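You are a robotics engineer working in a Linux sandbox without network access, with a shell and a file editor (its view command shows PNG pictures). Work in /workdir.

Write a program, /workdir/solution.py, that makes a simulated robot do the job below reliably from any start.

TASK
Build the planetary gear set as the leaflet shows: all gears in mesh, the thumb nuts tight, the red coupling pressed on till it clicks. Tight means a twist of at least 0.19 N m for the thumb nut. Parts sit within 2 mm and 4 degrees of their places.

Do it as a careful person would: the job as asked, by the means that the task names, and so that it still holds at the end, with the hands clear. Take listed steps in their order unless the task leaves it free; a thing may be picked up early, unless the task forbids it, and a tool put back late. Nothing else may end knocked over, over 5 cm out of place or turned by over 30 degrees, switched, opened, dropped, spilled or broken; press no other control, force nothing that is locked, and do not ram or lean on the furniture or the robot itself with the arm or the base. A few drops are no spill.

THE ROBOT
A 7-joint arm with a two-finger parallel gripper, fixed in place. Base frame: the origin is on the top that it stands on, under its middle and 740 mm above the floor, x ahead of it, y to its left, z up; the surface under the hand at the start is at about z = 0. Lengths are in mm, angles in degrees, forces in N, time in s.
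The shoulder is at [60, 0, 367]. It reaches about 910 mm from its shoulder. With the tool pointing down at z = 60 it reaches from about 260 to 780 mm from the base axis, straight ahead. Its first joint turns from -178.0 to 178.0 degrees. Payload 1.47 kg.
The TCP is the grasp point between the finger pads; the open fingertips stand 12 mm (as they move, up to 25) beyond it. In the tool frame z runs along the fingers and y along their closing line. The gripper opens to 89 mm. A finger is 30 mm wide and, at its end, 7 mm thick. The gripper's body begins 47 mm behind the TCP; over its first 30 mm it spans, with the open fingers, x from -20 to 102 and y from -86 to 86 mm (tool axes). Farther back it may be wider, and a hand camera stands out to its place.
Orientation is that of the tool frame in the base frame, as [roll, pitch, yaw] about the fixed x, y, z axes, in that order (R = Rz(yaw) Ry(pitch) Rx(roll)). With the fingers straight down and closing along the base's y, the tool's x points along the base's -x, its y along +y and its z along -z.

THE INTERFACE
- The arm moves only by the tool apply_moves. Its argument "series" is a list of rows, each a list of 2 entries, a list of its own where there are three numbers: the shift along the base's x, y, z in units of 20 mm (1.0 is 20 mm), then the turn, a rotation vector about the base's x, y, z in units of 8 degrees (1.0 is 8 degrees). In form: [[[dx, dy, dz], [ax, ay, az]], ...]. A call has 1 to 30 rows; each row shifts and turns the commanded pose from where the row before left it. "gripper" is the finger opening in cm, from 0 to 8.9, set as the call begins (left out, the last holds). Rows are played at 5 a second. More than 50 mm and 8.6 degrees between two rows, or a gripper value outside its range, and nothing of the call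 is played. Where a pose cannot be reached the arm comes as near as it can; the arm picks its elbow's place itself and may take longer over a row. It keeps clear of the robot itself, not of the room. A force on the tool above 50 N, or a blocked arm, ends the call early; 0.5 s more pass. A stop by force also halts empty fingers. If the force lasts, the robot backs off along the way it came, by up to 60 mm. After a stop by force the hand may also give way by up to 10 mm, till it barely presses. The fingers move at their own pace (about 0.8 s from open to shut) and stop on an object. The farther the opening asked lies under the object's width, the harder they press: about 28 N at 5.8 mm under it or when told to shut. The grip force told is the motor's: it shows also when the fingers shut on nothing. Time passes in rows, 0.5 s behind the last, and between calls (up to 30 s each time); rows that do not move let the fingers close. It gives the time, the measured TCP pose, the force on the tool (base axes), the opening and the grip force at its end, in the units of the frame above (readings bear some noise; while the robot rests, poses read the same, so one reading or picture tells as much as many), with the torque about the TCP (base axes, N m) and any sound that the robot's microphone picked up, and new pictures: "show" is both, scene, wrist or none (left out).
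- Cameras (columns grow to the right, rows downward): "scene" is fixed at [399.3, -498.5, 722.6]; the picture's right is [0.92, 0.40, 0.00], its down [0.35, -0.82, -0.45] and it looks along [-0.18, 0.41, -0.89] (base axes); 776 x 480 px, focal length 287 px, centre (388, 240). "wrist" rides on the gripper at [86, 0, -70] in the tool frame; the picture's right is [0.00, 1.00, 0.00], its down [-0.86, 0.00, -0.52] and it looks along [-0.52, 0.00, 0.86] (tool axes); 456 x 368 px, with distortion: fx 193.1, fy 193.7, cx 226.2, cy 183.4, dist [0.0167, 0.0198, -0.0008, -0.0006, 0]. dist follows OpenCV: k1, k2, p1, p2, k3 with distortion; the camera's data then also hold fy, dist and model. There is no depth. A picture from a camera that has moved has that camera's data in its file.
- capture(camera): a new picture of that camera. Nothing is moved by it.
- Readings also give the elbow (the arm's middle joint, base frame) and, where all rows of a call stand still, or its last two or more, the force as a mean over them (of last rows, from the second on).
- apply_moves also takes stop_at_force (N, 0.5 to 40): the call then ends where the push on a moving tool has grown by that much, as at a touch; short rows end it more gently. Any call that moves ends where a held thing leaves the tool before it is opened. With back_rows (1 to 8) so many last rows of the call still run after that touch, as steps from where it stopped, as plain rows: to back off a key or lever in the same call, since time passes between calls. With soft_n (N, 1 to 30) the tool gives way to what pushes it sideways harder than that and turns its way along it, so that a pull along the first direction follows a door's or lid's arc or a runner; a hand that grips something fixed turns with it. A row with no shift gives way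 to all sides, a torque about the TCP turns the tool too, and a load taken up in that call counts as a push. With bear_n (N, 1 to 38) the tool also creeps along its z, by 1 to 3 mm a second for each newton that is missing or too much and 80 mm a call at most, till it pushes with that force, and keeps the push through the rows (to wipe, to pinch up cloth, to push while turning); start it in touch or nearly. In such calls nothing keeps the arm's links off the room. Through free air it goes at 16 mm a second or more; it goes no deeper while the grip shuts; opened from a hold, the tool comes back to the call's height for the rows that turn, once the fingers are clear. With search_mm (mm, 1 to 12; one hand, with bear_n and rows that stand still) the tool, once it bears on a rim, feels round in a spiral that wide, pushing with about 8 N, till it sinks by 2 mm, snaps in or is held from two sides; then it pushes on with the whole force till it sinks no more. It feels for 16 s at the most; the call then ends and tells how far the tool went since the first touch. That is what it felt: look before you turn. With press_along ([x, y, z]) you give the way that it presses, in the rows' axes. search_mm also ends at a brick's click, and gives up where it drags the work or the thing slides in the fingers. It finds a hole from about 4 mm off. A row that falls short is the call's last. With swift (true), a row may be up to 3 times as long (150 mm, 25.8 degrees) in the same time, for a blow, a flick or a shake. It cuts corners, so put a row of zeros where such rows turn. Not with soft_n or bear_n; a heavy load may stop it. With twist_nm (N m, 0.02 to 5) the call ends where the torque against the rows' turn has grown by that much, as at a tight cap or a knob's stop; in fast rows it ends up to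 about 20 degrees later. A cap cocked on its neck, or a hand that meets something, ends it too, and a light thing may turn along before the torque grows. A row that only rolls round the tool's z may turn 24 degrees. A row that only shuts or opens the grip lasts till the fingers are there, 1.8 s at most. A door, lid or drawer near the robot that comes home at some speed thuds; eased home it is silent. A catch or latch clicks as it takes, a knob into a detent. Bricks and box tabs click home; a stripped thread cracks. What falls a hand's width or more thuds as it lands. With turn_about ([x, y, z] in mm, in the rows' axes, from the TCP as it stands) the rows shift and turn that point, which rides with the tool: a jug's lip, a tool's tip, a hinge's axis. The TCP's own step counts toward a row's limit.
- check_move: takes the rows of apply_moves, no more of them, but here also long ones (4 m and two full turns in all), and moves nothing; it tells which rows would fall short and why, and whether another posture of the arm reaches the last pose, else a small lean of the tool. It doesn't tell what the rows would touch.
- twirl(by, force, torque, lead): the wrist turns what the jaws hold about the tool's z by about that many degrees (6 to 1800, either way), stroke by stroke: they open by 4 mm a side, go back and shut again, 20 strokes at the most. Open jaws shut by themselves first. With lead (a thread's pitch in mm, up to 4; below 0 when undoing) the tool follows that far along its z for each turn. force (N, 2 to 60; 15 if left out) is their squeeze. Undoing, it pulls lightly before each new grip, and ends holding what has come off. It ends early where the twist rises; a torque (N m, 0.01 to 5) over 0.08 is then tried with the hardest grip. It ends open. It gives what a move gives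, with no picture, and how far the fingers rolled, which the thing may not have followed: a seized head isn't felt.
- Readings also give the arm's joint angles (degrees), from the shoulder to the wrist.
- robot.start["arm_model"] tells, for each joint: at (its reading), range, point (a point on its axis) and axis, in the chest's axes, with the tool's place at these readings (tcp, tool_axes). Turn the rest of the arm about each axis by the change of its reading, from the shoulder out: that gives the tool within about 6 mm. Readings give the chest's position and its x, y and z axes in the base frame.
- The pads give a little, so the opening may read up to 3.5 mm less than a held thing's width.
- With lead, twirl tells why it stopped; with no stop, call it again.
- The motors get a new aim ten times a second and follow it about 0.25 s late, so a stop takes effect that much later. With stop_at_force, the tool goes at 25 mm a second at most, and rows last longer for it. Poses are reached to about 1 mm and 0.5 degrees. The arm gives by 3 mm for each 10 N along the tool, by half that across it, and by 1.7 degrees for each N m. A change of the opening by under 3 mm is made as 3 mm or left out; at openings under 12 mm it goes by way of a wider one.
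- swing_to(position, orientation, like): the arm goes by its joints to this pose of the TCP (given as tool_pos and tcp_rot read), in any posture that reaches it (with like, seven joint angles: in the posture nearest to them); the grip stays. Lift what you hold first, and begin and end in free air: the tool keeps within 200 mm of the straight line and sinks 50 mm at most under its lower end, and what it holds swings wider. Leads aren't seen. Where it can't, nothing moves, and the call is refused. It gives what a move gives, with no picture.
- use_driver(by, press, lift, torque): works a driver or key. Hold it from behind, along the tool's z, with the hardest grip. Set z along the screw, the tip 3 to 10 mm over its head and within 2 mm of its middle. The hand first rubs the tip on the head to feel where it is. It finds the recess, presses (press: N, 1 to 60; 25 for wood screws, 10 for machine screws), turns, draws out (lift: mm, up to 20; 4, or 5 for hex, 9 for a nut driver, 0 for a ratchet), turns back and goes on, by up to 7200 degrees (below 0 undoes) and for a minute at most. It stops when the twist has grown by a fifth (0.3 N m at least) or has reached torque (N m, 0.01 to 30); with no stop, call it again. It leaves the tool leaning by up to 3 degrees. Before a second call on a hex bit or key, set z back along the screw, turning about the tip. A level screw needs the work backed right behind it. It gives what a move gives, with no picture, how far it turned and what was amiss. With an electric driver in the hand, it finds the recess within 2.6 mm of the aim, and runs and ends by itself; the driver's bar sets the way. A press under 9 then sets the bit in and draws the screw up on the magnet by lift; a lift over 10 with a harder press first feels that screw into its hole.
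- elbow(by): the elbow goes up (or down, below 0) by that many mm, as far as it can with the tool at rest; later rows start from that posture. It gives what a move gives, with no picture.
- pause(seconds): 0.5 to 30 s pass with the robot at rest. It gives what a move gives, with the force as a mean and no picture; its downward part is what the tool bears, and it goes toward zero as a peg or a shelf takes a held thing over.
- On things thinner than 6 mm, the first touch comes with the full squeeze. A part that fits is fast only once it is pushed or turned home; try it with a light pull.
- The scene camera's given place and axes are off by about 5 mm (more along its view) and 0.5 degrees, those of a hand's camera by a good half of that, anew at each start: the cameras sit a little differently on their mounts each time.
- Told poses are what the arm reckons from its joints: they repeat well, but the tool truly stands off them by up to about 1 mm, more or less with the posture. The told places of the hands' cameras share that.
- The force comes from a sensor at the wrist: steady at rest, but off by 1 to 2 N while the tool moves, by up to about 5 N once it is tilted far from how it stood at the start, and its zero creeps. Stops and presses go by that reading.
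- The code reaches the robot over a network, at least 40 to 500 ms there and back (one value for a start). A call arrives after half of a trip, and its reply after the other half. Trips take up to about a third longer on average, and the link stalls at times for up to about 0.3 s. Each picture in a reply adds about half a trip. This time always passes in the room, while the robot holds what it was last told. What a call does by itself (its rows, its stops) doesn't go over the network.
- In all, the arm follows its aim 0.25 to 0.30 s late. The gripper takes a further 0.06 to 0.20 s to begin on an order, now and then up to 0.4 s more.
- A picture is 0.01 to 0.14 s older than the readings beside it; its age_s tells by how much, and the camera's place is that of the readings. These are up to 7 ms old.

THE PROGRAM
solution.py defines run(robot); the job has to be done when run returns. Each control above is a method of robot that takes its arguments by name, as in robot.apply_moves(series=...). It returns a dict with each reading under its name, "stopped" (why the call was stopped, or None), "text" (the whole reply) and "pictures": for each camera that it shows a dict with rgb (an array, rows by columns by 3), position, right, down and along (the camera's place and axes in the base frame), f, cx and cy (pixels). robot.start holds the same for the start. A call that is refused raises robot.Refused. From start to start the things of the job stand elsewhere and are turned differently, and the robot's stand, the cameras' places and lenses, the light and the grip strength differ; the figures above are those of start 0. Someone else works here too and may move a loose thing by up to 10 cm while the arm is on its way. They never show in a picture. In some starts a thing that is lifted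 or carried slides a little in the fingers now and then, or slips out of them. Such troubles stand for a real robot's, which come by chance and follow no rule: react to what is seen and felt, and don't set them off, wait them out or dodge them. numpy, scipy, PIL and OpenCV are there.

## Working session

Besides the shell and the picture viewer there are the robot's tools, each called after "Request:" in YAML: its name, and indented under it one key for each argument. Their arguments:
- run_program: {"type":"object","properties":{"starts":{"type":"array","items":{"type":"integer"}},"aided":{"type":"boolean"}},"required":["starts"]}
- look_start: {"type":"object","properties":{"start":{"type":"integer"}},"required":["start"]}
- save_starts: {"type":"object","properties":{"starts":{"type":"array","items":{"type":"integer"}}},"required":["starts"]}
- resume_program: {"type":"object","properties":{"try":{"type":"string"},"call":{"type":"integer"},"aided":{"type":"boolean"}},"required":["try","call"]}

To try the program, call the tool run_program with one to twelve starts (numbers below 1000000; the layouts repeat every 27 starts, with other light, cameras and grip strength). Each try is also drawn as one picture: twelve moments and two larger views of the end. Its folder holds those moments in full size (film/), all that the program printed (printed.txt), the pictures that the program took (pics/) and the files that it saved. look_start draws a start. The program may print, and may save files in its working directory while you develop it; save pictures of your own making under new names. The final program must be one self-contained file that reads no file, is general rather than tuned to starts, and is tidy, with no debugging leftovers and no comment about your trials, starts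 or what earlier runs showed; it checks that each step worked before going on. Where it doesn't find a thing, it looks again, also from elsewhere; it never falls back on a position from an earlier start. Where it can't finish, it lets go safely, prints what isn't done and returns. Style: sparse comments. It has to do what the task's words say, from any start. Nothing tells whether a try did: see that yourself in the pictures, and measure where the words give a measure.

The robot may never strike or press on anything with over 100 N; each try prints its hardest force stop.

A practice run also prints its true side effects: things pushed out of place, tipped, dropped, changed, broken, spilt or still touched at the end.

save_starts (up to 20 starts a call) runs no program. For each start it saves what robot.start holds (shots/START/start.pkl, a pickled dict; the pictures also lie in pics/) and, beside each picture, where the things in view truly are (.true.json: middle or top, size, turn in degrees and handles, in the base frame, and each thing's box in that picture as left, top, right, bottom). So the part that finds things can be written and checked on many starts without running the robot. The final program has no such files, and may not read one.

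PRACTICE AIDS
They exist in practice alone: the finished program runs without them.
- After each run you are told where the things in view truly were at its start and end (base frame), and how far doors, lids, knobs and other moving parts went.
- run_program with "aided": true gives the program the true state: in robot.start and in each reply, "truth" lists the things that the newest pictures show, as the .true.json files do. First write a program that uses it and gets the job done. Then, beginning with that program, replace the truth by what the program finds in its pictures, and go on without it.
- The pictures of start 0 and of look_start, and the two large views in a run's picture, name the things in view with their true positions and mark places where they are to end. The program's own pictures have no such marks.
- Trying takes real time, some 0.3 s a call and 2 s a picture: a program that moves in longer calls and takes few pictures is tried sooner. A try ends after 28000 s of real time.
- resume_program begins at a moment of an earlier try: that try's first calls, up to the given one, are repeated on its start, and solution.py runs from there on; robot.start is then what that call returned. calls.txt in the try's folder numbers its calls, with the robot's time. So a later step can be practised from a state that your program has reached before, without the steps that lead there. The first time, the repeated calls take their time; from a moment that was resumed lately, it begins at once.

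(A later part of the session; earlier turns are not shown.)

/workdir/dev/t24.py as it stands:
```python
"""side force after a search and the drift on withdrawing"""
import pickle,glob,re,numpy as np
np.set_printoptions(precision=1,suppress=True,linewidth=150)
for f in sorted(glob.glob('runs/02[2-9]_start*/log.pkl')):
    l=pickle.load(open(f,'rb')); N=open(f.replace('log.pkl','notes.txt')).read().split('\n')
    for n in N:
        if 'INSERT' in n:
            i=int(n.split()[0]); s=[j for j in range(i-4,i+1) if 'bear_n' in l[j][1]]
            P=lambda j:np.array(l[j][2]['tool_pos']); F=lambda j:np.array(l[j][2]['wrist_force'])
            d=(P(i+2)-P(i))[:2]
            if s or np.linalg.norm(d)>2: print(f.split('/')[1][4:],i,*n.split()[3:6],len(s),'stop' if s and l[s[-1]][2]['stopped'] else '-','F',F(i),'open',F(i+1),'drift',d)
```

Request:
run_program:
  starts: [135,136,138,140,141,142,146,147,150,152,153,145]
  aided: true

```text
start 135: the program ran to its end; ended at 1094 s after 650 calls; force stops 0; side effects: none; picture: runs/026_start135/film.png
truly, at the start (base frame, mm): planet carrier middle [400.0, -307.0, 32.0], turned -45.0 degrees; ring gear middle [137.0, -266.0, 7.0], turned -155.0 degrees; planet pin middle [412.0, -170.0, 25.0], turned -94.0 degrees; planet gear middle [529.0, -375.0, 12.0], turned 95.0 degrees; planet pin middle [325.0, -470.0, 25.0], turned 173.0 degrees; planet gear middle [438.0, -539.0, 12.0], turned 48.0 degrees; planet pin middle [526.0, -245.0, 25.0], turned 109.0 degrees; planet gear middle [700.0, -389.0, 12.0], turned -36.0 degrees; bronze bush middle [380.0, -81.0, 7.0], turned -143.0 degrees; sun gear middle [597.0, -561.0, 35.0], turned 164.0 degrees; carrier cover middle [209.0, -25.0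, 9.0], turned 113.0 degrees; thumb nut middle [585.0, -269.0, 12.0], turned 15.0 degrees; thumb nut middle [284.0, -408.0, 12.0], turned 174.0 degrees; thumb nut middle [394.0, -501.0, 12.0], turned -53.0 degrees; drive coupling middle [300.0, -186.0, 13.0], turned -171.0 degrees
truly, at the end (base frame, mm): planet carrier middle [400.0, -305.0, 32.0], turned -44.0 degrees; ring gear middle [400.0, -305.0, 29.0], turned -126.0 degrees; planet pin middle [423.0, -281.0, 30.0], turned -110.0 degrees; planet gear middle [424.0, -281.0, 34.0], turned 68.0 degrees; planet pin middle [368.0, -297.0, 30.0], turned 172.0 degrees; planet pin middle [410.0, -337.0, 30.0], turned 94.0 degrees; planet gear middle [410.0, -338.0, 34.0], turned 44.0 degrees; carrier cover middle [401.0, -305.0, 56.0], turned 76.0 degrees; thumb nut middle [390.0, -270.0, 65.0], turned -27.0 degrees; thumb nut middle [435.0, -313.0, 65.0], turned 166.0 degrees; thumb nut middle [375.0, -331.0, 65.0], turned -151.0 degrees; drive coupling middle [401.0, -305.0, 83.0], turned 164.0 degrees; leaflet middle [650.0, -138.0, 133.0], turned -44.0 degrees
The gear set is built.

start 136: the program ran to its end; ended at 1137 s after 683 calls; force stops 0; side effects: none; picture: runs/026_start136/film.png
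truly, at the start (base frame, mm): planet carrier middle [540.0, 21.0, 32.0], turned -174.0 degrees; ring gear middle [242.0, -47.0, 7.0], turned -34.0 degrees; planet pin middle [386.0, 49.0, 25.0], turned -137.0 degrees; planet gear middle [783.0, 261.0, 12.0], turned 104.0 degrees; planet pin middle [403.0, 96.0, 25.0], turned -167.0 degrees; planet gear middle [684.0, -82.0, 12.0], turned 109.0 degrees; planet pin middle [837.0, 60.0, 25.0], turned -118.0 degrees; planet gear middle [662.0, 48.0, 12.0], turned 69.0 degrees; bronze bush middle [615.0, 217.0, 7.0], turned -31.0 degrees; sun gear middle [729.0, 36.0, 35.0], turned 77.0 degrees; carrier cover middle [315.0, 142.0, 9.0], turned -22.0 degrees; thumb nut middle [760.0, -86.0, 12.0], turned 16.0 degrees; thumb nut middle [709.0, 207.0, 12.0], turned 19.0 degrees; thumb nut middle [753.0, -21.0, 12.0], turned 93.0 degrees; drive coupling middle [163.0, 138.0, 13.0], turned -96.0 degrees; leaflet middle [493.0, 371.0, 133.0], turned -2.0 degrees
truly, at the end (base frame, mm): planet carrier middle [540.0, 22.0, 32.0], turned -174.0 degrees; ring gear middle [541.0, 22.0, 29.0], turned 11.0 degrees; planet pin middle [568.0, 42.0, 30.0], turned -131.0 degrees; planet gear middle [510.0, 36.0, 34.0], turned 135.0 degrees; planet pin middle [544.0, -11.0, 30.0], turned -164.0 degrees; planet gear middle [568.0, 42.0, 34.0], turned 62.0 degrees; planet pin middle [510.0, 36.0, 30.0], turned -76.0 degrees; planet gear middle [544.0, -11.0, 34.0], turned 63.0 degrees; carrier cover middle [541.0, 22.0, 56.0], turned -54.0 degrees; thumb nut middle [537.0, 58.0, 65.0], turned -79.0 degrees; thumb nut middle [511.0, 1.0, 65.0], turned -39.0 degrees; thumb nut middle [573.0, 7.0, 65.0], turned 75.0 degrees; drive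 coupling middle [541.0, 22.0, 83.0], turned -127.0 degrees; leaflet middle [493.0, 371.0, 133.0], turned -2.0 degrees
bush: the bush is not where it was seen
coupling: the coupling slipped out of the fingers
The gear set is built.

start 138: the program ran to its end; ended at 1224 s after 726 calls; force stops 0; side effects: none; picture: runs/026_start138/film.png
truly, at the start (base frame, mm): planet carrier middle [502.0, -48.0, 32.0], turned 180.0 degrees; ring gear middle [714.0, 62.0, 7.0], turned -167.0 degrees; planet pin middle [684.0, -155.0, 25.0], turned -134.0 degrees; planet gear middle [546.0, -196.0, 12.0], turned 110.0 degrees; planet pin middle [344.0, 19.0, 25.0], turned -132.0 degrees; planet gear middle [232.0, -255.0, 12.0], turned -135.0 degrees; planet pin middle [405.0, -232.0, 25.0], turned 8.0 degrees; planet gear middle [345.0, -62.0, 12.0], turned -149.0 degrees; bronze bush middle [664.0, -54.0, 7.0], turned 136.0 degrees; sun gear middle [257.0, 99.0, 35.0], turned 173.0 degrees; carrier cover middle [832.0, -164.0, 9.0], turned -67.0 degrees; thumb nut middle [474.0, -156.0, 12.0], turned 149.0 degrees; thumb nut middle [390.0, -135.0, 12.0], turned -106.0 degrees; thumb nut middle [503.0, 64.0, 12.0], turned 78.0 degrees; drive coupling middle [828.0, -37.0, 13.0], turned -46.0 degrees; leaflet middle [526.0, -388.0, 133.0], turned 173.0 degrees
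truly, at the end (base frame, mm): planet carrier middle [502.0, -48.0, 32.0], turned 180.0 degrees; ring gear middle [502.0, -48.0, 29.0], turned -178.0 degrees; planet pin middle [532.0, -31.0, 30.0], turned -132.0 degrees; planet gear middle [503.0, -82.0, 34.0], turned 119.0 degrees; planet pin middle [473.0, -31.0, 30.0], turned -53.0 degrees; planet gear middle [532.0, -31.0, 34.0], turned 166.0 degrees; planet pin middle [502.0, -82.0, 30.0], turned 8.0 degrees; planet gear middle [473.0, -31.0, 34.0], turned -99.0 degrees; carrier cover middle [502.0, -48.0, 56.0], turned -60.0 degrees; thumb nut middle [533.0, -66.0, 65.0], turned 157.0 degrees; thumb nut middle [502.0, -12.0, 65.0], turned 171.0 degrees; thumb nut middle [471.0, -66.0, 65.0], turned 25.0 degrees; drive coupling middle [503.0, -48.0, 83.0], turned -14.0 degrees; leaflet middle [526.0, -388.0, 133.0], turned 173.0 degrees
pin: the pin slipped out of the fingers
The gear set is built.

start 140: the program ran to its end; ended at 1610 s after 902 calls; force stops 0; side effects: none; picture: runs/026_start140/film.png
truly, at the start (base frame, mm): planet carrier middle [476.0, 104.0, 32.0], turned 22.0 degrees; ring gear middle [333.0, -95.0, 7.0], turned 29.0 degrees; planet pin middle [511.0, -133.0, 25.0], turned -108.0 degrees; planet gear middle [663.0, -8.0, 12.0], turned 102.0 degrees; planet pin middle [624.0, 70.0, 25.0], turned -113.0 degrees; planet gear middle [524.0, -70.0, 12.0], turned 26.0 degrees; planet pin middle [770.0, -86.0, 25.0], turned 49.0 degrees; planet gear middle [829.0, 30.0, 12.0], turned 76.0 degrees; bronze bush middle [172.0, -20.0, 7.0], turned -55.0 degrees; sun gear middle [748.0, 239.0, 35.0], turned -32.0 degrees; carrier cover middle [223.0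, 146.0, 9.0], turned -162.0 degrees; thumb nut middle [707.0, 73.0, 12.0], turned -106.0 degrees; thumb nut middle [598.0, -123.0, 12.0], turned 11.0 degrees; thumb nut middle [673.0, -102.0, 12.0], turned 85.0 degrees; drive coupling middle [345.0, 148.0, 13.0], turned -23.0 degrees
truly, at the end (base frame, mm): planet carrier middle [477.0, 104.0, 32.0], turned 22.0 degrees; ring gear middle [478.0, 104.0, 29.0], turned 60.0 degrees; planet pin middle [511.0, 99.0, 30.0], turned 56.0 degrees; planet gear middle [456.0, 77.0, 34.0], turned 63.0 degrees; planet pin middle [465.0, 135.0, 30.0], turned -111.0 degrees; planet gear middle [465.0, 135.0, 34.0], turned 38.0 degrees; planet pin middle [456.0, 77.0, 30.0], turned -17.0 degrees; planet gear middle [511.0, 99.0, 34.0], turned 158.0 degrees; carrier cover middle [478.0, 104.0, 56.0], turned 142.0 degrees; thumb nut middle [491.0, 70.0, 65.0], turned 164.0 degrees; thumb nut middle [499.0, 132.0, 65.0], turned 9.0 degrees; thumb nut middle [441.0, 109.0, 65.0], turned 69.0 degrees; drive coupling middle [478.0, 104.0, 83.0], turned -33.0 degrees; leaflet middle [477.0, 347.0, 133.0], turned 1.0 degrees
pin: the pin is not on its seat
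The gear set is built.

start 141: the program ran to its end; ended at 1190 s after 669 calls; force stops 0; side effects: none; picture: runs/026_start141/film.png
truly, at the start (base frame, mm): planet carrier middle [448.0, -60.0, 32.0], turned 179.0 degrees; ring gear middle [665.0, 26.0, 7.0], turned 75.0 degrees; planet pin middle [331.0, 80.0, 25.0], turned -162.0 degrees; planet gear middle [302.0, -79.0, 12.0], turned -43.0 degrees; planet pin middle [368.0, -175.0, 25.0], turned 14.0 degrees; planet gear middle [335.0, -6.0, 12.0], turned 100.0 degrees; planet pin middle [361.0, -236.0, 25.0], turned 40.0 degrees; planet gear middle [259.0, 99.0, 12.0], turned 18.0 degrees; bronze bush middle [618.0, -200.0, 7.0], turned 178.0 degrees; sun gear middle [175.0, -223.0, 35.0], turned -20.0 degrees; carrier cover middle [848.0, 82.0, 9.0], turned -23.0 degrees; thumb nut middle [523.0, 111.0, 12.0], turned 63.0 degrees; thumb nut middle [453.0, 125.0, 12.0], turned -44.0 degrees; thumb nut middle [377.0, 76.0, 12.0], turned 18.0 degrees; drive coupling middle [677.0, -167.0, 13.0], turned -137.0 degrees
truly, at the end (base frame, mm): planet carrier middle [448.0, -60.0, 32.0], turned 179.0 degrees; ring gear middle [448.0, -59.0, 29.0], turned 71.0 degrees; planet pin middle [419.0, -42.0, 30.0], turned -156.0 degrees; planet gear middle [477.0, -44.0, 34.0], turned -94.0 degrees; planet pin middle [448.0, -94.0, 30.0], turned 23.0 degrees; planet gear middle [447.0, -94.0, 34.0], turned 98.0 degrees; planet pin middle [477.0, -44.0, 30.0], turned 43.0 degrees; planet gear middle [419.0, -42.0, 34.0], turned 73.0 degrees; carrier cover middle [448.0, -60.0, 56.0], turned -61.0 degrees; thumb nut middle [416.0, -77.0, 65.0], turned 45.0 degrees; thumb nut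 middle [479.0, -78.0, 65.0], turned -69.0 degrees; thumb nut middle [449.0, -24.0, 65.0], turned -88.0 degrees; drive coupling middle [448.0, -60.0, 83.0], turned -143.0 degrees; leaflet middle [380.0, -376.0, 133.0], turned 177.0 degrees
The gear set is built.

start 142: the program ran to its end; ended at 1356 s after 707 calls; force stops 0; side effects: none; picture: runs/026_start142/film.png
truly, at the start (base frame, mm): planet carrier middle [506.0, -35.0, 32.0], turned -153.0 degrees; ring gear middle [838.0, -6.0, 7.0], turned 174.0 degrees; planet pin middle [411.0, -185.0, 25.0], turned -65.0 degrees; planet gear middle [701.0, -94.0, 12.0], turned -77.0 degrees; planet pin middle [240.0, 127.0, 25.0], turned -177.0 degrees; planet gear middle [346.0, -209.0, 12.0], turned 174.0 degrees; planet pin middle [522.0, -193.0, 25.0], turned 60.0 degrees; planet gear middle [180.0, -73.0, 12.0], turned 130.0 degrees; bronze bush middle [679.0, -174.0, 7.0], turned 33.0 degrees; sun gear middle [375.0, -70.0, 35.0], turned 89.0 degrees; carrier cover middle [703.0, -336.0, 9.0], turned 12.0 degrees; thumb nut middle [213.0, -227.0, 12.0], turned 149.0 degrees; thumb nut middle [302.0, 87.0, 12.0], turned 84.0 degrees; thumb nut middle [362.0, 17.0, 12.0], turned 174.0 degrees; drive coupling middle [647.0, 22.0, 13.0], turned -150.0 degrees; leaflet middle [405.0, -384.0, 133.0], turned -177.0 degrees
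truly, at the end (base frame, mm): planet carrier middle [503.0, -35.0, 32.0], turned -153.0 degrees; ring gear middle [503.0, -36.0, 29.0], turned -95.0 degrees; planet pin middle [518.0, -65.0, 30.0], turned -35.0 degrees; planet gear middle [521.0, -8.0, 34.0], turned -106.0 degrees; planet pin middle [469.0, -34.0, 30.0], turned -174.0 degrees; planet gear middle [518.0, -65.0, 34.0], turned -152.0 degrees; planet pin middle [521.0, -7.0, 30.0], turned 55.0 degrees; planet gear middle [469.0, -34.0, 34.0], turned 63.0 degrees; carrier cover middle [503.0, -36.0, 56.0], turned 87.0 degrees; thumb nut middle [539.0, -37.0, 65.0], turned 154.0 degrees; thumb nut middle [487.0, -3.0, 65.0], turned -15.0 degrees; thumb nut middle [483.0, -66.0, 65.0], turned -163.0 degrees; drive coupling middle [503.0, -36.0, 83.0], turned -158.0 degrees; leaflet middle [405.0, -384.0, 133.0], turned -177.0 degrees
The gear set is built.

start 146: the program ran to its end; ended at 1275 s after 721 calls; force stops 0; side effects: none; picture: runs/026_start146/film.png
truly, at the start (base frame, mm): planet carrier middle [434.0, 80.0, 32.0], turned -81.0 degrees; ring gear middle [227.0, -16.0, 7.0], turned 158.0 degrees; planet pin middle [802.0, -50.0, 25.0], turned -130.0 degrees; planet gear middle [685.0, 84.0, 12.0], turned 31.0 degrees; planet pin middle [569.0, 70.0, 25.0], turned -21.0 degrees; planet gear middle [544.0, -48.0, 12.0], turned -148.0 degrees; planet pin middle [779.0, 51.0, 25.0], turned 57.0 degrees; planet gear middle [716.0, -57.0, 12.0], turned -132.0 degrees; bronze bush middle [655.0, 197.0, 7.0], turned 129.0 degrees; sun gear middle [841.0, 47.0, 35.0], turned 96.0 degrees; carrier cover middle [174.0, 162.0, 9.0], turned 176.0 degrees; thumb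 nut middle [459.0, -110.0, 12.0], turned -149.0 degrees; thumb nut middle [617.0, -62.0, 12.0], turned -148.0 degrees; thumb nut middle [610.0, 9.0, 12.0], turned -159.0 degrees; drive coupling middle [458.0, -49.0, 13.0], turned 149.0 degrees; leaflet middle [490.0, 372.0, 133.0], turned 0.0 degrees
truly, at the end (base frame, mm): planet carrier middle [434.0, 79.0, 32.0], turned -81.0 degrees; ring gear middle [433.0, 79.0, 29.0], turned 130.0 degrees; planet pin middle [422.0, 48.0, 30.0], turned 145.0 degrees; planet pin middle [467.0, 84.0, 30.0], turned 9.0 degrees; planet gear middle [467.0, 84.0, 34.0], turned -38.0 degrees; planet pin middle [412.0, 105.0, 30.0], turned 135.0 degrees; planet gear middle [421.0, 47.0, 34.0], turned -158.0 degrees; carrier cover middle [434.0, 79.0, 56.0], turned 159.0 degrees; thumb nut middle [456.0, 51.0, 65.0], turned 133.0 degrees; thumb nut middle [398.0, 74.0, 65.0], turned -174.0 degrees; thumb nut middle [447.0, 113.0, 65.0], turned -138.0 degrees; drive coupling middle [434.0, 79.0, 83.0], turned 148.0 degrees; leaflet middle [490.0, 372.0, 133.0], turned 0.0 degrees
The gear set is built.

start 147: the program ran to its end; ended at 1104 s after 654 calls; force stops 0; side effects: none; picture: runs/026_start147/film.png
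truly, at the start (base frame, mm): planet carrier middle [528.0, 178.0, 32.0], turned -18.0 degrees; ring gear middle [378.0, 67.0, 7.0], turned 44.0 degrees; planet pin middle [467.0, 356.0, 25.0], turned 19.0 degrees; planet gear middle [564.0, 354.0, 12.0], turned -94.0 degrees; planet pin middle [402.0, 316.0, 25.0], turned 131.0 degrees; planet gear middle [641.0, 394.0, 12.0], turned 39.0 degrees; planet pin middle [642.0, 312.0, 25.0], turned -53.0 degrees; planet gear middle [739.0, 331.0, 12.0], turned -74.0 degrees; bronze bush middle [209.0, 38.0, 7.0], turned -141.0 degrees; sun gear middle [479.0, 466.0, 35.0], turned -121.0 degrees; carrier cover middle [255.0, 250.0, 9.0], turned 3.0 degrees; thumb nut middle [331.0, 368.0, 12.0], turned 6.0 degrees; thumb nut middle [699.0, 422.0, 12.0], turned 81.0 degrees; thumb nut middle [508.0, 566.0, 12.0], turned -69.0 degrees; drive coupling middle [411.0, -43.0, 13.0], turned 40.0 degrees; leaflet middle [214.0, 471.0, 133.0], turned 43.0 degrees
truly, at the end (base frame, mm): planet carrier middle [528.0, 178.0, 32.0], turned -18.0 degrees; ring gear middle [528.0, 178.0, 29.0], turned 78.0 degrees; planet pin middle [495.0, 171.0, 30.0], turned 43.0 degrees; planet gear middle [538.0, 211.0, 34.0], turned -153.0 degrees; planet pin middle [538.0, 211.0, 30.0], turned 151.0 degrees; planet gear middle [495.0, 171.0, 34.0], turned 113.0 degrees; planet pin middle [551.0, 154.0, 30.0], turned -35.0 degrees; planet gear middle [551.0, 153.0, 34.0], turned -57.0 degrees; carrier cover middle [528.0, 178.0, 56.0], turned -17.0 degrees; thumb nut middle [563.0, 186.0, 65.0], turned -26.0 degrees; thumb nut middle [504.0, 205.0, 65.0], turned -14.0 degrees; thumb nut middle [517.0, 144.0, 65.0], turned 42.0 degrees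; drive coupling middle [528.0, 179.0, 83.0], turned 37.0 degrees
The gear set is built.

start 150: the program ran to its end; ended at 1187 s after 662 calls; force stops 0; side effects: none; picture: runs/026_start150/film.png
truly, at the start (base frame, mm): planet carrier middle [504.0, -133.0, 32.0], turned -177.0 degrees; ring gear middle [668.0, 5.0, 7.0], turned -84.0 degrees; planet pin middle [387.0, -63.0, 25.0], turned 88.0 degrees; planet gear middle [362.0, 20.0, 12.0], turned 128.0 degrees; planet pin middle [247.0, -25.0, 25.0], turned -67.0 degrees; planet gear middle [535.0, 56.0, 12.0], turned 24.0 degrees; planet pin middle [275.0, -266.0, 25.0], turned 100.0 degrees; planet gear middle [387.0, -261.0, 12.0], turned 113.0 degrees; bronze bush middle [616.0, -164.0, 7.0], turned 173.0 degrees; sun gear middle [347.0, -117.0, 35.0], turned -85.0 degrees; carrier cover middle [694.0, -186.0, 9.0], turned -179.0 degrees; thumb nut middle [328.0, -257.0, 12.0], turned -173.0 degrees; thumb nut middle [594.0, -247.0, 12.0], turned 108.0 degrees; thumb nut middle [276.0, -164.0, 12.0], turned 171.0 degrees; drive coupling middle [830.0, -249.0, 13.0], turned -29.0 degrees
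truly, at the end (base frame, mm): planet carrier middle [504.0, -133.0, 32.0], turned -177.0 degrees; ring gear middle [505.0, -133.0, 29.0], turned -81.0 degrees; planet pin middle [506.0, -167.0, 30.0], turned 100.0 degrees; planet gear middle [474.0, -118.0, 34.0], turned -142.0 degrees; planet pin middle [474.0, -118.0, 30.0], turned -44.0 degrees; planet gear middle [506.0, -166.0, 34.0], turned 50.0 degrees; planet pin middle [533.0, -114.0, 30.0], turned 123.0 degrees; planet gear middle [533.0, -114.0, 34.0], turned 74.0 degrees; carrier cover middle [505.0, -133.0, 56.0], turned -177.0 degrees; thumb nut middle [474.0, -153.0, 65.0], turned 112.0 degrees; thumb nut middle [536.0, -149.0, 65.0], turned 91.0 degrees; thumb nut middle [502.0, -97.0, 65.0], turned -167.0 degrees; drive coupling middle [505.0, -133.0, 83.0], turned -28.0 degrees; leaflet middle [495.0, -400.0, 133.0], turned 180.0 degrees
The gear set is built.

start 152: the program ran to its end; ended at 1188 s after 713 calls; force stops 0; side effects: none; picture: runs/026_start152/film.png
truly, at the start (base frame, mm): planet carrier middle [541.0, -5.0, 32.0], turned 108.0 degrees; ring gear middle [757.0, 88.0, 7.0], turned -1.0 degrees; planet pin middle [252.0, -37.0, 25.0], turned 87.0 degrees; planet gear middle [196.0, 132.0, 12.0], turned 150.0 degrees; planet pin middle [484.0, -129.0, 25.0], turned -119.0 degrees; planet gear middle [518.0, 143.0, 12.0], turned 37.0 degrees; planet pin middle [254.0, 3.0, 25.0], turned 123.0 degrees; planet gear middle [233.0, -206.0, 12.0], turned 10.0 degrees; bronze bush middle [317.0, -15.0, 7.0], turned 9.0 degrees; sun gear middle [319.0, -182.0, 35.0], turned -56.0 degrees; carrier cover middle [868.0, -63.0, 9.0], turned 38.0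 degrees; thumb nut middle [329.0, 29.0, 12.0], turned -97.0 degrees; thumb nut middle [411.0, 3.0, 12.0], turned -69.0 degrees; thumb nut middle [409.0, -65.0, 12.0], turned 82.0 degrees; drive coupling middle [704.0, -68.0, 13.0], turned -120.0 degrees; leaflet middle [579.0, -285.0, 133.0], turned 178.0 degrees
truly, at the end (base frame, mm): planet carrier middle [541.0, -5.0, 32.0], turned 108.0 degrees; ring gear middle [541.0, -5.0, 29.0], turned 49.0 degrees; planet pin middle [566.0, -28.0, 30.0], turned -169.0 degrees; planet gear middle [548.0, 29.0, 34.0], turned 117.0 degrees; planet pin middle [509.0, -15.0, 30.0], turned -118.0 degrees; planet gear middle [509.0, -15.0, 34.0], turned -74.0 degrees; planet pin middle [548.0, 28.0, 30.0], turned 135.0 degrees; planet gear middle [566.0, -27.0, 34.0], turned 92.0 degrees; carrier cover middle [541.0, -5.0, 56.0], turned -12.0 degrees; thumb nut middle [575.0, 6.0, 65.0], turned -113.0 degrees; thumb nut middle [533.0, -40.0, 65.0], turned -22.0 degrees; thumb nut middle [514.0, 19.0, 65.0], turned 24.0 degrees; drive coupling middle [541.0, -5.0, 83.0], turned -110.0 degrees; leaflet middle [579.0, -285.0, 133.0], turned 178.0 degrees
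planet: the planet slipped out of the fingers
planet: the planet slipped out of the fingers
The gear set is built.

start 153: the program ran to its end; ended at 1064 s after 625 calls; force stops 0; side effects: none; picture: runs/026_start153/film.png
truly, at the start (base frame, mm): planet carrier middle [503.0, -112.0, 32.0], turned -102.0 degrees; ring gear middle [315.0, -205.0, 7.0], turned 0.0 degrees; planet pin middle [526.0, 12.0, 25.0], turned -14.0 degrees; planet gear middle [628.0, -307.0, 12.0], turned 160.0 degrees; planet pin middle [435.0, 18.0, 25.0], turned 49.0 degrees; planet gear middle [431.0, -253.0, 12.0], turned -154.0 degrees; planet pin middle [640.0, -133.0, 25.0], turned -33.0 degrees; planet gear middle [637.0, -207.0, 12.0], turned 70.0 degrees; bronze bush middle [414.0, -314.0, 7.0], turned -54.0 degrees; sun gear middle [769.0, 65.0, 35.0], turned 168.0 degrees; carrier cover middle [329.0, -70.0, 9.0], turned 4.0 degrees; thumb nut middle [659.0, 3.0, 12.0], turned 152.0 degrees; thumb nut middle [704.0, -204.0, 12.0], turned 122.0 degrees; thumb nut middle [759.0, -269.0, 12.0], turned 23.0 degrees; drive coupling middle [196.0, -269.0, 13.0], turned 149.0 degrees; leaflet middle [462.0, 171.0, 133.0], turned -7.0 degrees
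truly, at the end (base frame, mm): planet carrier middle [504.0, -112.0, 32.0], turned -102.0 degrees; ring gear middle [504.0, -111.0, 29.0], turned 40.0 degrees; planet pin middle [537.0, -118.0, 30.0], turned 0.0 degrees; planet gear middle [481.0, -137.0, 34.0], turned 155.0 degrees; planet pin middle [493.0, -80.0, 30.0], turned 90.0 degrees; planet gear middle [537.0, -118.0, 34.0], turned -60.0 degrees; planet pin middle [481.0, -137.0, 30.0], turned -65.0 degrees; carrier cover middle [504.0, -112.0, 56.0], turned 18.0 degrees; thumb nut middle [515.0, -146.0, 65.0], turned 118.0 degrees; thumb nut middle [527.0, -85.0, 65.0], turned 155.0 degrees; thumb nut middle [468.0, -105.0, 65.0], turned 0.0 degrees; drive coupling middle [504.0, -112.0, 83.0], turned -160.0 degrees; leaflet middle [462.0, 171.0, 133.0], turned -7.0 degrees
The gear set is built.

start 145: the program ran to its end; ended at 1580 s after 924 calls; force stops 0; side effects: none; picture: runs/026_start145/film.png
truly, at the start (base frame, mm): planet carrier middle [418.0, 328.0, 32.0], turned 41.0 degrees; ring gear middle [300.0, 118.0, 7.0], turned 28.0 degrees; planet pin middle [459.0, 182.0, 25.0], turned 48.0 degrees; planet gear middle [248.0, 383.0, 12.0], turned 51.0 degrees; planet pin middle [721.0, 408.0, 25.0], turned 98.0 degrees; planet gear middle [583.0, 304.0, 12.0], turned 165.0 degrees; planet pin middle [312.0, 397.0, 25.0], turned -99.0 degrees; planet gear middle [575.0, 568.0, 12.0], turned 66.0 degrees; bronze bush middle [161.0, 33.0, 7.0], turned -23.0 degrees; sun gear middle [509.0, 450.0, 13.0], turned 88.0 degrees; carrier cover middle [159.0, 244.0, 9.0], turned 120.0 degrees; thumb nut middle [578.0, 397.0, 12.0], turned -18.0 degrees; thumb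 nut middle [383.0, 546.0, 12.0], turned -99.0 degrees; thumb nut middle [664.0, 533.0, 12.0], turned 140.0 degrees; drive coupling middle [200.0, 346.0, 13.0], turned 163.0 degrees; leaflet middle [173.0, 535.0, 133.0], turned 42.0 degrees
truly, at the end (base frame, mm): planet carrier middle [418.0, 327.0, 32.0], turned 41.0 degrees; ring gear middle [419.0, 328.0, 29.0], turned 7.0 degrees; planet pin middle [396.0, 353.0, 30.0], turned 53.0 degrees; planet gear middle [396.0, 353.0, 34.0], turned 47.0 degrees; planet pin middle [451.0, 334.0, 30.0], turned 117.0 degrees; planet pin middle [407.0, 296.0, 30.0], turned -97.0 degrees; planet gear middle [452.0, 335.0, 34.0], turned 72.0 degrees; carrier cover middle [418.0, 328.0, 56.0], turned 161.0 degrees; thumb nut middle [430.0, 361.0, 65.0], turned -23.0 degrees; thumb nut middle [442.0, 300.0, 65.0], turned -61.0 degrees; thumb nut middle [383.0, 320.0, 65.0], turned 96.0 degrees; drive coupling middle [418.0, 328.0, 83.0], turned 156.0 degrees; leaflet middle [173.0, 535.0, 133.0], turned 42.0 degrees
sun: the sun slipped out of the fingers
nut: the nut slipped out of the fingers
nut: the nut is not on its seat
nut: the nut slipped out of the fingers
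The gear set is built.
```

```bash
cd /workdir; for d in runs/026_*; do echo -n "${d#runs/026_} search $(grep -c bear_n $d/notes.txt) | "; grep -h "wring\|TIGHTENED\|PRESSED" $d/notes.txt | awk '{ if ($3=="wring") printf "%s ", $4; else if ($3=="TIGHTENED") printf "%s; ", $4; else printf "press %s %s", $4, $5 }'; echo " | $(grep -h HEARD $d/notes.txt | awk '{print $4}' | sort | uniq -c | xargs)"; done; sed -i 's/02\[2-9\]_start/026_start/' dev/t24.py; python3 dev/t24.py | cut -c1-140; grep -n "RECOVER\|HUNT" runs/026_start140/notes.txt runs/026_start145/notes.txt | cut -c1-200
```

```text
start135 search 3 | 0.35 True; 0.2 0.34 True; 0.33 0.41 True; press True snap | 1 snap
start136 search 2 | 0.16 0.33 True; 0.3 0.36 True; 0.36 True; press True snap | 1 snap
start138 search 3 | 0.34 True; 0.34 True; 0.36 True; press True snap | 1 snap
start140 search 6 | 0.34 True; 0.37 True; 0.24 0.38 True; press True snap | 1 snap
start141 search 2 | 0.37 True; 0.36 True; 0.22 0.33 True; press True snap | 1 snap
start142 search 2 | 0.36 True; 0.36 True; 0.2 0.33 0.35 True; press True snap | 1 snap
start145 search 4 | False; False; 0.34 True; 0.38 True; 0.36 True; press True snap | 1 snap
start146 search 1 | 0.37 True; 0.33 True; 0.35 True; press True snap | 1 snap
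start147 search 2 | 0.36 True; 0.35 True; 0.37 True; press True snap | 1 snap
start150 search 5 | 0.34 True; 0.34 True; 0.34 True; press True snap | 1 snap
start152 search 2 | 0.38 True; 0.34 True; 0.2 0.34 True; press True snap | 1 snap
start153 search 2 | 0.35 True; 0.34 True; 0.18 0.36 True; press True snap | 1 snap
start135 135 pin 2 True 1 stop F [ 0.  -0.7  0.2] open [-0.1 -0.1 -0.3] drift [-0.6  0.6]
start135 284 nut 0 True 1 - F [ 0.2 -0.2  0.2] open [ 0.1 -0.4 -0.3] drift [1.1 0.9]
start135 626 coupling 0 True 1 - F [0.6 0.2 1. ] open [ 0.1 -0.6 -0.3] drift [-0.3 -0.6]
start136 159 pin 2 True 1 - F [ 2.1  1.2 -1.2] open [ 0.  -0.2 -0.4] drift [-2.2 -0.6]
start136 658 coupling 0 True 1 - F [0.3 0.7 0.4] open [ 0.2  0.1 -0.3] drift [-0.3  0. ]
start138 91 pin 0 True 1 stop F [0.5 0.1 0. ] open [ 0.1  0.2 -0.3] drift [-0.5  0.6]
start138 151 pin 1 True 1 stop F [ 0.7 -0.2  0.4] open [ 0.3 -0.1  0. ] drift [-0.4 -0.3]
start138 701 coupling 0 True 1 - F [ 0.3  1.2 -0.6] open [ 0.9  1.1 -1.6] drift [-0.2  0.2]
start140 120 pin 0 True 2 - F [-0.8 -0.4  1.3] open [-0.2  0.3 -0.1] drift [0.1 0.4]
start140 414 pin 2 True 1 stop F [0.4 0.4 0.2] open [ 0.5  0.2 -0.1] drift [-0.7 -0.3]
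start140 653 nut 1 True 1 stop F [ 0.5 -0.5 -0.5] open [ 0.1 -0.1 -0.8] drift [-0.5  0. ]
start140 765 nut 2 True 1 stop F [ 0.8 -0.6 -0.4] open [ 0.7 -0.2 -0.7] drift [ 0.1 -0.2]
start140 879 coupling 0 True 1 - F [-0.8  0.   0.8] open [ 0.2  0.2 -0.2] drift [ 0.2 -1.3]
start141 95 pin 0 True 1 stop F [ 0.1 -0.4  1.1] open [ 0.5 -0.2  0.6] drift [-0.1  0.1]
start141 646 coupling 0 True 1 stop F [ 1.2  1.3 -0.7] open [ 1.1  0.9 -1.4] drift [-0.8 -0.2]
start142 433 nut 1 True 1 - F [ 0.3  0.  -0.3] open [ 0.  -0.2 -0.5] drift [0.1 0.1]
start142 686 coupling 0 True 1 - F [-0.1 -0.5 -0.1] open [ 0.2 -0.2 -0.8] drift [-0.9 -0.1]
start145 163 pin 2 True 1 stop F [0.1 0.2 0.4] open [-0.2  0.2  0.1] drift [-0.9 -0.4]
start145 342 sun 0 False 2 - F [-0.5 -0.3  1. ] open [-0.3 -0.4 -0.8] drift [-1.1 -0.6]
start145 901 coupling 0 True 1 - F [-0.7  1.1  1.4] open [-0.5  0.6  0.5] drift [-0.3 -0.8]
start146 696 coupling 0 True 1 - F [-0.8  0.2  1.5] open [-0.1  0.3 -0.1] drift [-0.6 -0.5]
start147 282 nut 0 True 1 stop F [ 0.5 -0.1  0.3] open [0.  0.3 0. ] drift [ 0.2 -0.2]
start147 631 coupling 0 True 1 stop F [-0.3 -0.1  0.2] open [ 0.2 -0.1 -0.5] drift [-0.9 -0.2]
start150 67 bush 0 True 1 stop F [-0.5  0.1  0.4] open [-0.5  0.1  0.2] drift [-0.4  0.2]
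start150 95 pin 0 True 1 stop F [-0.4 -0.3  0.5] open [-0.4  0.   0.2] drift [-0.6  0.7]
start150 266 nut 0 True 1 stop F [ 0.1 -0.2  0.2] open [0.2 0.4 0.1] drift [-0.3  0.2]
start150 383 nut 1 True 1 stop F [ 0.5 -0.2  0.4] open [0.3 0.1 0. ] drift [-1.   0.1]
start150 636 coupling 0 True 1 - F [ 0.6 -0.1  0.8] open [0.2 0.1 0.3] drift [-0.4  1.1]
start152 465 nut 1 True 1 stop F [-0.4  0.8  0.2] open [-0.4  0.8 -0.2] drift [-0.7  0.5]
start152 689 coupling 0 True 1 - F [-0.7  2.4  0.5] open [-0.3  0.5 -0.5] drift [-0.9 -2.5]
start153 110 pin 1 True 1 - F [0.1 0.3 0.2] open [ 0.  -0.1  0.1] drift [-0.3 -0.3]
start153 226 sun 0 True 0 - F [ 2.6 -0.2 -1.6] open [ 0.3 -0.4 -0.2] drift [-2.   0.2]
start153 604 coupling 0 True 1 - F [ 0.9 -0.2  0.8] open [ 0.6 -0.6  0. ] drift [-0.5 -0.4]
runs/026_start140/notes.txt:78:143 t280 HUNT pin 5 0.44 [456.44 133.19  21.77] err[ 0.4  0.2 -0.2] lean 95.5/97
runs/026_start140/notes.txt:79:143 t280 RECOVER <run_path>.Trouble: the pin is not on its seat
runs/026_start140/notes.txt:83:176 t357 HUNT pin 5 0.44 [455.76 132.02  20.73] err[-0.2 -1.  -1.3] lean 96.2/97
runs/026_start140/notes.txt:98:231 t479 HUNT pin 5 0.44 [456.86 132.59  22.38] err[ 0.9 -0.4  0.4] lean 95.9/97
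runs/026_start140/notes.txt:108:275 t582 HUNT pin 5 0.46 [466.14 127.44  22.56] err[ 1.1  0.4 -0.4] lean 98.1/97
runs/026_start145/notes.txt:162:243 t402 RECOVER <run_path>.Slip: the sun slipped out of the fingers
runs/026_start145/notes.txt:239:388 t676 RECOVER <run_path>.Slip: the nut slipped out of the fingers
runs/026_start145/notes.txt:266:402 t706 RECOVER <run_path>.Trouble: the nut is not on its seat
runs/026_start145/notes.txt:337:709 t1210 RECOVER <run_path>.Slip: the nut slipped out of the fingers
runs/026_start145/notes.txt:343:752 t1279 HUNT nut 5 0.49 [263.96 320.97  11.84] err[-1.  -1.  -0.2] lean 91.8/90
```

```bash
cd /workdir; sed -n '52,116p' runs/026_start140/notes.txt | grep -v "match ring" | cut -c1-190; echo; grep -n "" runs/026_start145/notes.txt | sed -n '176,222p' | grep -v "match ring" | cut -c1-190
```

```text
105 t189 hold pin 0.53 [-8.72  0.45 56.04] err[-3.9 -1.   0.9] lean 11.1/0
105 t189 track True [477.27 104.61   0.02] 22.19
107 t193  feel left -0.29 side [0.04 0.39] F [-0.2 -0.2 -0.4] False
111 t198  feel left -0.31 side [0.  0.7] F [-0.1  0.1 -0.3] False
111 t198 hold pin 0.52 [-8.68  0.6  55.96] err[-3.8 -2.   1. ] lean 0.2/11
111 t198 track True [477.42 104.41   0.03] 22.19
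115 t202  feel left 15.68 side [0.14 0.07] F [ 0.  -0.4  0.6] True
116 t204  feel left 15.68 side [0.1 0.1] F [-0.4  0.   0.7] True
117 t221   call apply_moves {'bear_n': 8, 'search_mm': 4, 'press_along': [0, 0, -1]} [464.8 135.   69.2] | None | ['the tool went since the first touch: [1.2, -0.8, -2.1]']
118 t222  feel left 13.68 side [0.1 0.1] F [-0.4 -0.2  0.6] True
119 t239   call apply_moves {'bear_n': 8, 'search_mm': 4, 'press_along': [0, 0, -1]} [461.1 137.   63.7] | None | ['the tool went since the first touch: [-4.5, 2.0, -5.2]']
120 t240  feel left 8.18 side [-0.3 -0.1] F [-0.8 -0.4  1.3] True
120 t240 INSERT pin 0 True foot [-0.12  2.33  7.22] q [ 12.  24.   6. 147.   1.  -2. -12.]
124 t246 track True [477.47 104.71   0.25] 21.8
124 t246  match pin 0.31 err[8.9 3.  8.3] lean 0.0/97
126 t250 track True [477.04 104.59   0.24] 22.14
126 t250  match pin 0.23 err[8.3 2.8 8.2] lean 0.0/97
128 t256 track True [477.68 104.26  -0.11] 22.27
128 t256  match pin 0.24 err[8.9 2.5 7.9] lean 0.0/97
143 t280 track True [477.37 104.56  -0.17] 22.24
143 t280 HUNT pin 5 0.44 [456.44 133.19  21.77] err[ 0.4  0.2 -0.2] lean 95.5/97
143 t280 RECOVER <run_path>.Trouble: the pin is not on its seat
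145 t291 ==== fit pin 0
176 t357 track True [476.34 103.65  -1.77] 22.17
176 t357 HUNT pin 5 0.44 [455.76 132.02  20.73] err[-0.2 -1.  -1.3] lean 96.2/97
176 t357 survey 12 pin 1.39 [477. 144.  23.] 96; nut 1.55 [708.  73.   0.] 0; cover 1.55 [224. 146.   0.] 0; planet 1.52 [664.  -8.   0.] 0; planet 1.49 [830.  31.   0.] 0; nut 1.46 [ 674. -
178 t374   call swing_to {} [467.7 101.5 330.4] | None | []
182 t387  feel left 0.55 side [ 0.7  -0.32] F [-0.3  0.2  1.8] False
183 t388 GRASP bush [476.34 103.65   5.23] tilt 0.0 cost 43.32 op 23.1 gf 28.2 off [1.1  0.38 1.55] q [  11.   29.    2.  135.   -2.   15. -100.]
184 t390  feel left 1.6 side [-1.3 -0.7] F [-0.1  0.3 -0.4] False
186 t392 hold bush 0.68 [ 9.15  0.3  34.62] err[ 1.6 -0.7 -1.4] lean 1.5/0
191 t400  feel left -0.49 side [-0.61  0.8 ] F [-0.2  0.  -0.4] False
192 t401 hold bush 0.59 [ 9.76  0.11 34.79] err[ 0.   1.1 -1.8] lean 0.2/1
194 t404  feel left 6.67 side [0.6  0.78] F [ 0.  -0.2 -0.5] True
196 t407 SETDOWN 0.0 [ 372.58 -106.87    0.  ]
196 t407 TAKEOFF True ['ring']
196 t407 ==== fit bush 0
231 t479 track True [477.54 104.28  -0.03] 22.05
231 t479 HUNT pin 5 0.44 [456.86 132.59  22.38] err[ 0.9 -0.4  0.4] lean 95.9/97
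231 t479 survey 13 pin 1.39 [479. 145.  25.] 96; nut 1.56 [708.  74.   0.] 0; cover 1.56 [224. 146.   0.] 0; bush 1.53 [ 374. -108.    0.] 0; planet 1.52 [525. -70.   0.] 0; planet 1.50 [664
233 t494   call swing_to {} [467.9 102.3 329.6] | None | []
233 t494 TAKEOFF False ['ring']
236 t502  feel left 0.35 side [ 0.04 -0.29] F [0.  0.5 0.1] False
237 t505  feel left 4.96 side [ 0.84 -0.39] F [-0.3 -0.1  1.8] True
240 t510 NUDGE True
240 t510 ==== fit bush 0
275 t582 track True [477.57 104.32  -0.11] 22.01
275 t582 HUNT pin 5 0.46 [466.14 127.44  22.56] err[ 1.1  0.4 -0.4] lean 98.1/97
275 t582 survey 13 pin 1.41 [490. 135.  26.] 98; nut 1.57 [708.  74.   0.] 0; cover 1.55 [224. 146.   0.] 0; planet 1.53 [524. -70.   0.] 0; planet 1.51 [664.  -8.   0.] 0; bush 1.51 [ 373. 
277 t598   call swing_to {} [467.3 102.4 329.4] | None | []
281 t606  feel left 0.73 side [ 0.5  -1.06] F [-0.2  0.4  0.7] True
283 t608 GRASP pin [489.76 134.83  26.1 ] tilt 19.38 cost 195.91 op 20.4 gf 27.6 off [ 0.6  -1.06  1.25] q [ 11.  36.   2. 118.   9.  45. -14.]
284 t610  feel left -0.1 side [-0.5  0. ] F [ 0.3  0.2 -0.5] False
286 t612 hold pin 0.49 [21.21  0.45 15.57] err[ 0.8 -0.4  0. ] lean 98.0/97
293 t624  feel left 0.52 side [0.2  0.01] F [ 0.   0.3 -0.4] False
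297 t629  feel left 0.09 side [ 1.2 -0.2] F [ 0.   0.1 -0.7] False

176:290 t489  feel left -0.02 side [-0.19  1.25] F [-2.4  0.3 -0.2] False
177:291 t490 sight sun 1.15 edge 0.37 moved [-1.72 -1.84  0.  ] err[ 0.5 -1.1  1. ] lean 104.0/103 dyaw -6.8
178:294 t495  feel left 0.25 side [ 0.26 -0.61] F [-2.7  0.5  0.4] False
179:295 t496 GRASP sun [303.61 245.35  22.3 ] tilt 59.0 cost 68.14 op 12.2 gf 28.4 off [ 0.26 -0.51 -0.43] q [ 108.  -72. -136.  157.   -1.    4. -128.]
180:298 t502   call swing_to {} [370.4 283.3 330.5] | None | []
181:299 t503 hold sun 0.38 [29.08  0.65 53.25] err[ 0.  -0.4  1.4] lean 46.1/45 dyaw 8.2
182:307 t509  feel left -0.37 side [0.48 0.35] F [-1.6 -0.7 -1.3] False
183:308 t510 hold sun 0.42 [29.24  0.98 54.47] err[ 0.7 -0.4 -0.1] lean 0.7/1 dyaw -5.9
184:310 t513  feel left 8.83 side [0.46 0.49] F [-0.9 -0.7  0.3] True
185:312 t516 SETDOWN 0.0 [388.64 171.21   0.  ]
186:312 t516 ==== fit sun 0
187:315 t520 sight sun 1.29 edge 0.54 moved [-1.14 -0.71 -0.  ] err[-0.5 -0.5 -0.5] lean 0.0/0 dyaw 0.6
188:318 t524  feel left 0.08 side [0.11 0.01] F [-0.3 -0.4  0.2] False
189:319 t525 GRASP sun [387.49 170.49  -0.  ] tilt 0.0 cost -10.3 op 12.2 gf 28.0 off [-0.09  0.01  0.08] q [ 33.  19.  -4. 149.   6.  12.  -4.]
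190:322 t529 hold sun 0.51 [-0.13  0.43 61.75] err[-0.4 -0.3 -0. ] lean 0.6/1 dyaw -0.5
192:322 t529 track True [417.17 326.92   0.26] 41.49
193:324 t533  feel left -0.9 side [ 0.12 -0.08] F [ 0.2  0.  -1. ] False
194:325 t534 hold sun 0.63 [ 3.52  0.5  60.3 ] err[-0.4  0.2  1.2] lean 4.5/1 dyaw -0.5
196:325 t534 track True [417.24 327.     0.24] 41.45
197:327 t536  feel left 19.38 side [0.76 0.69] F [-0.1  0.   0.2] True
198:329 t539  feel left 19.83 side [-0.96 -0.87] F [ 0.2  0.1 -0.6] True
199:331 t541  feel left 19.24 side [0.79 1.58] F [-0.7 -0.1  0.7] True
200:333 t544  feel left 19.08 side [-0.57  0.08] F [ 0.1 -0.3  1.1] True
201:335 t547  feel left 19.78 side [ 0.82 -0.42] F [-0.2 -0.5  0.7] True
202:337 t550  feel left 19.47 side [ 0.05 -0.24] F [ 0.1 -0.4  0.9] True
203:338 t551  feel left 19.39 side [0. 0.] F [ 0.  -0.2  1. ] True
204:339 t568   call apply_moves {'bear_n': 8, 'search_mm': 4, 'press_along': [0, 0, -1]} [419.4 326.5  86. ] | None | ['the tool went since the first touch: [1.6, -2.1, -1.1]']
205:340 t570  feel left 18.69 side [0. 0.] F [0.2 0.1 1.1] True
206:341 t587   call apply_moves {'bear_n': 8, 'search_mm': 4, 'press_along': [0, 0, -1]} [420.2 328.5  84.9] | None | ['the tool went since the first touch: [0.0, 1.0, -0.9]']
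207:342 t588  feel left 17.49 side [-0.5 -0.4] F [-0.5 -0.3  1. ] True
208:342 t588 INSERT sun 0 False foot [ 2.57 -1.57 24.47] q [ 39.  30.   3. 121.  -6.  33. -15.]
209:348 t596  feel left -0.12 side [0.7 0.6] F [-0.1 -0.2 -0.7] False
210:348 t596 hold sun 0.44 [-4.17  0.58 59.94] err[-1.3 -0.9  0.2] lean 12.0/11 dyaw -2.3
212:348 t596 track True [417.25 326.51   0.37] 41.18
213:350 t600  feel left 0.61 side [-0.14  0.59] F [-0.2  0.2 -0.8] False
214:351 t601 hold sun 0.49 [-4.06  0.97 59.89] err[-1.  -1.4  0.9] lean 0.2/1 dyaw -1.1
216:351 t601 track True [417.25 326.07   0.28] 40.95
217:355 t606  feel left 6.27 side [0.41 0.41] F [-0.1 -0.2  0.5] True
218:355 t606 INSERT sun 0 True foot [ 0.82  0.02 13.27] q [ 49.  28.  -6. 130.  -4.  16.  39.]
220:359 t612 track True [417.48 326.66   0.4 ] 40.95
221:359 t612  match sun 0.46 err[-0.5 -1.3  0.9] lean 0.0/0 dyaw 1.1
222:359 t612 ==== fit cover 0
```

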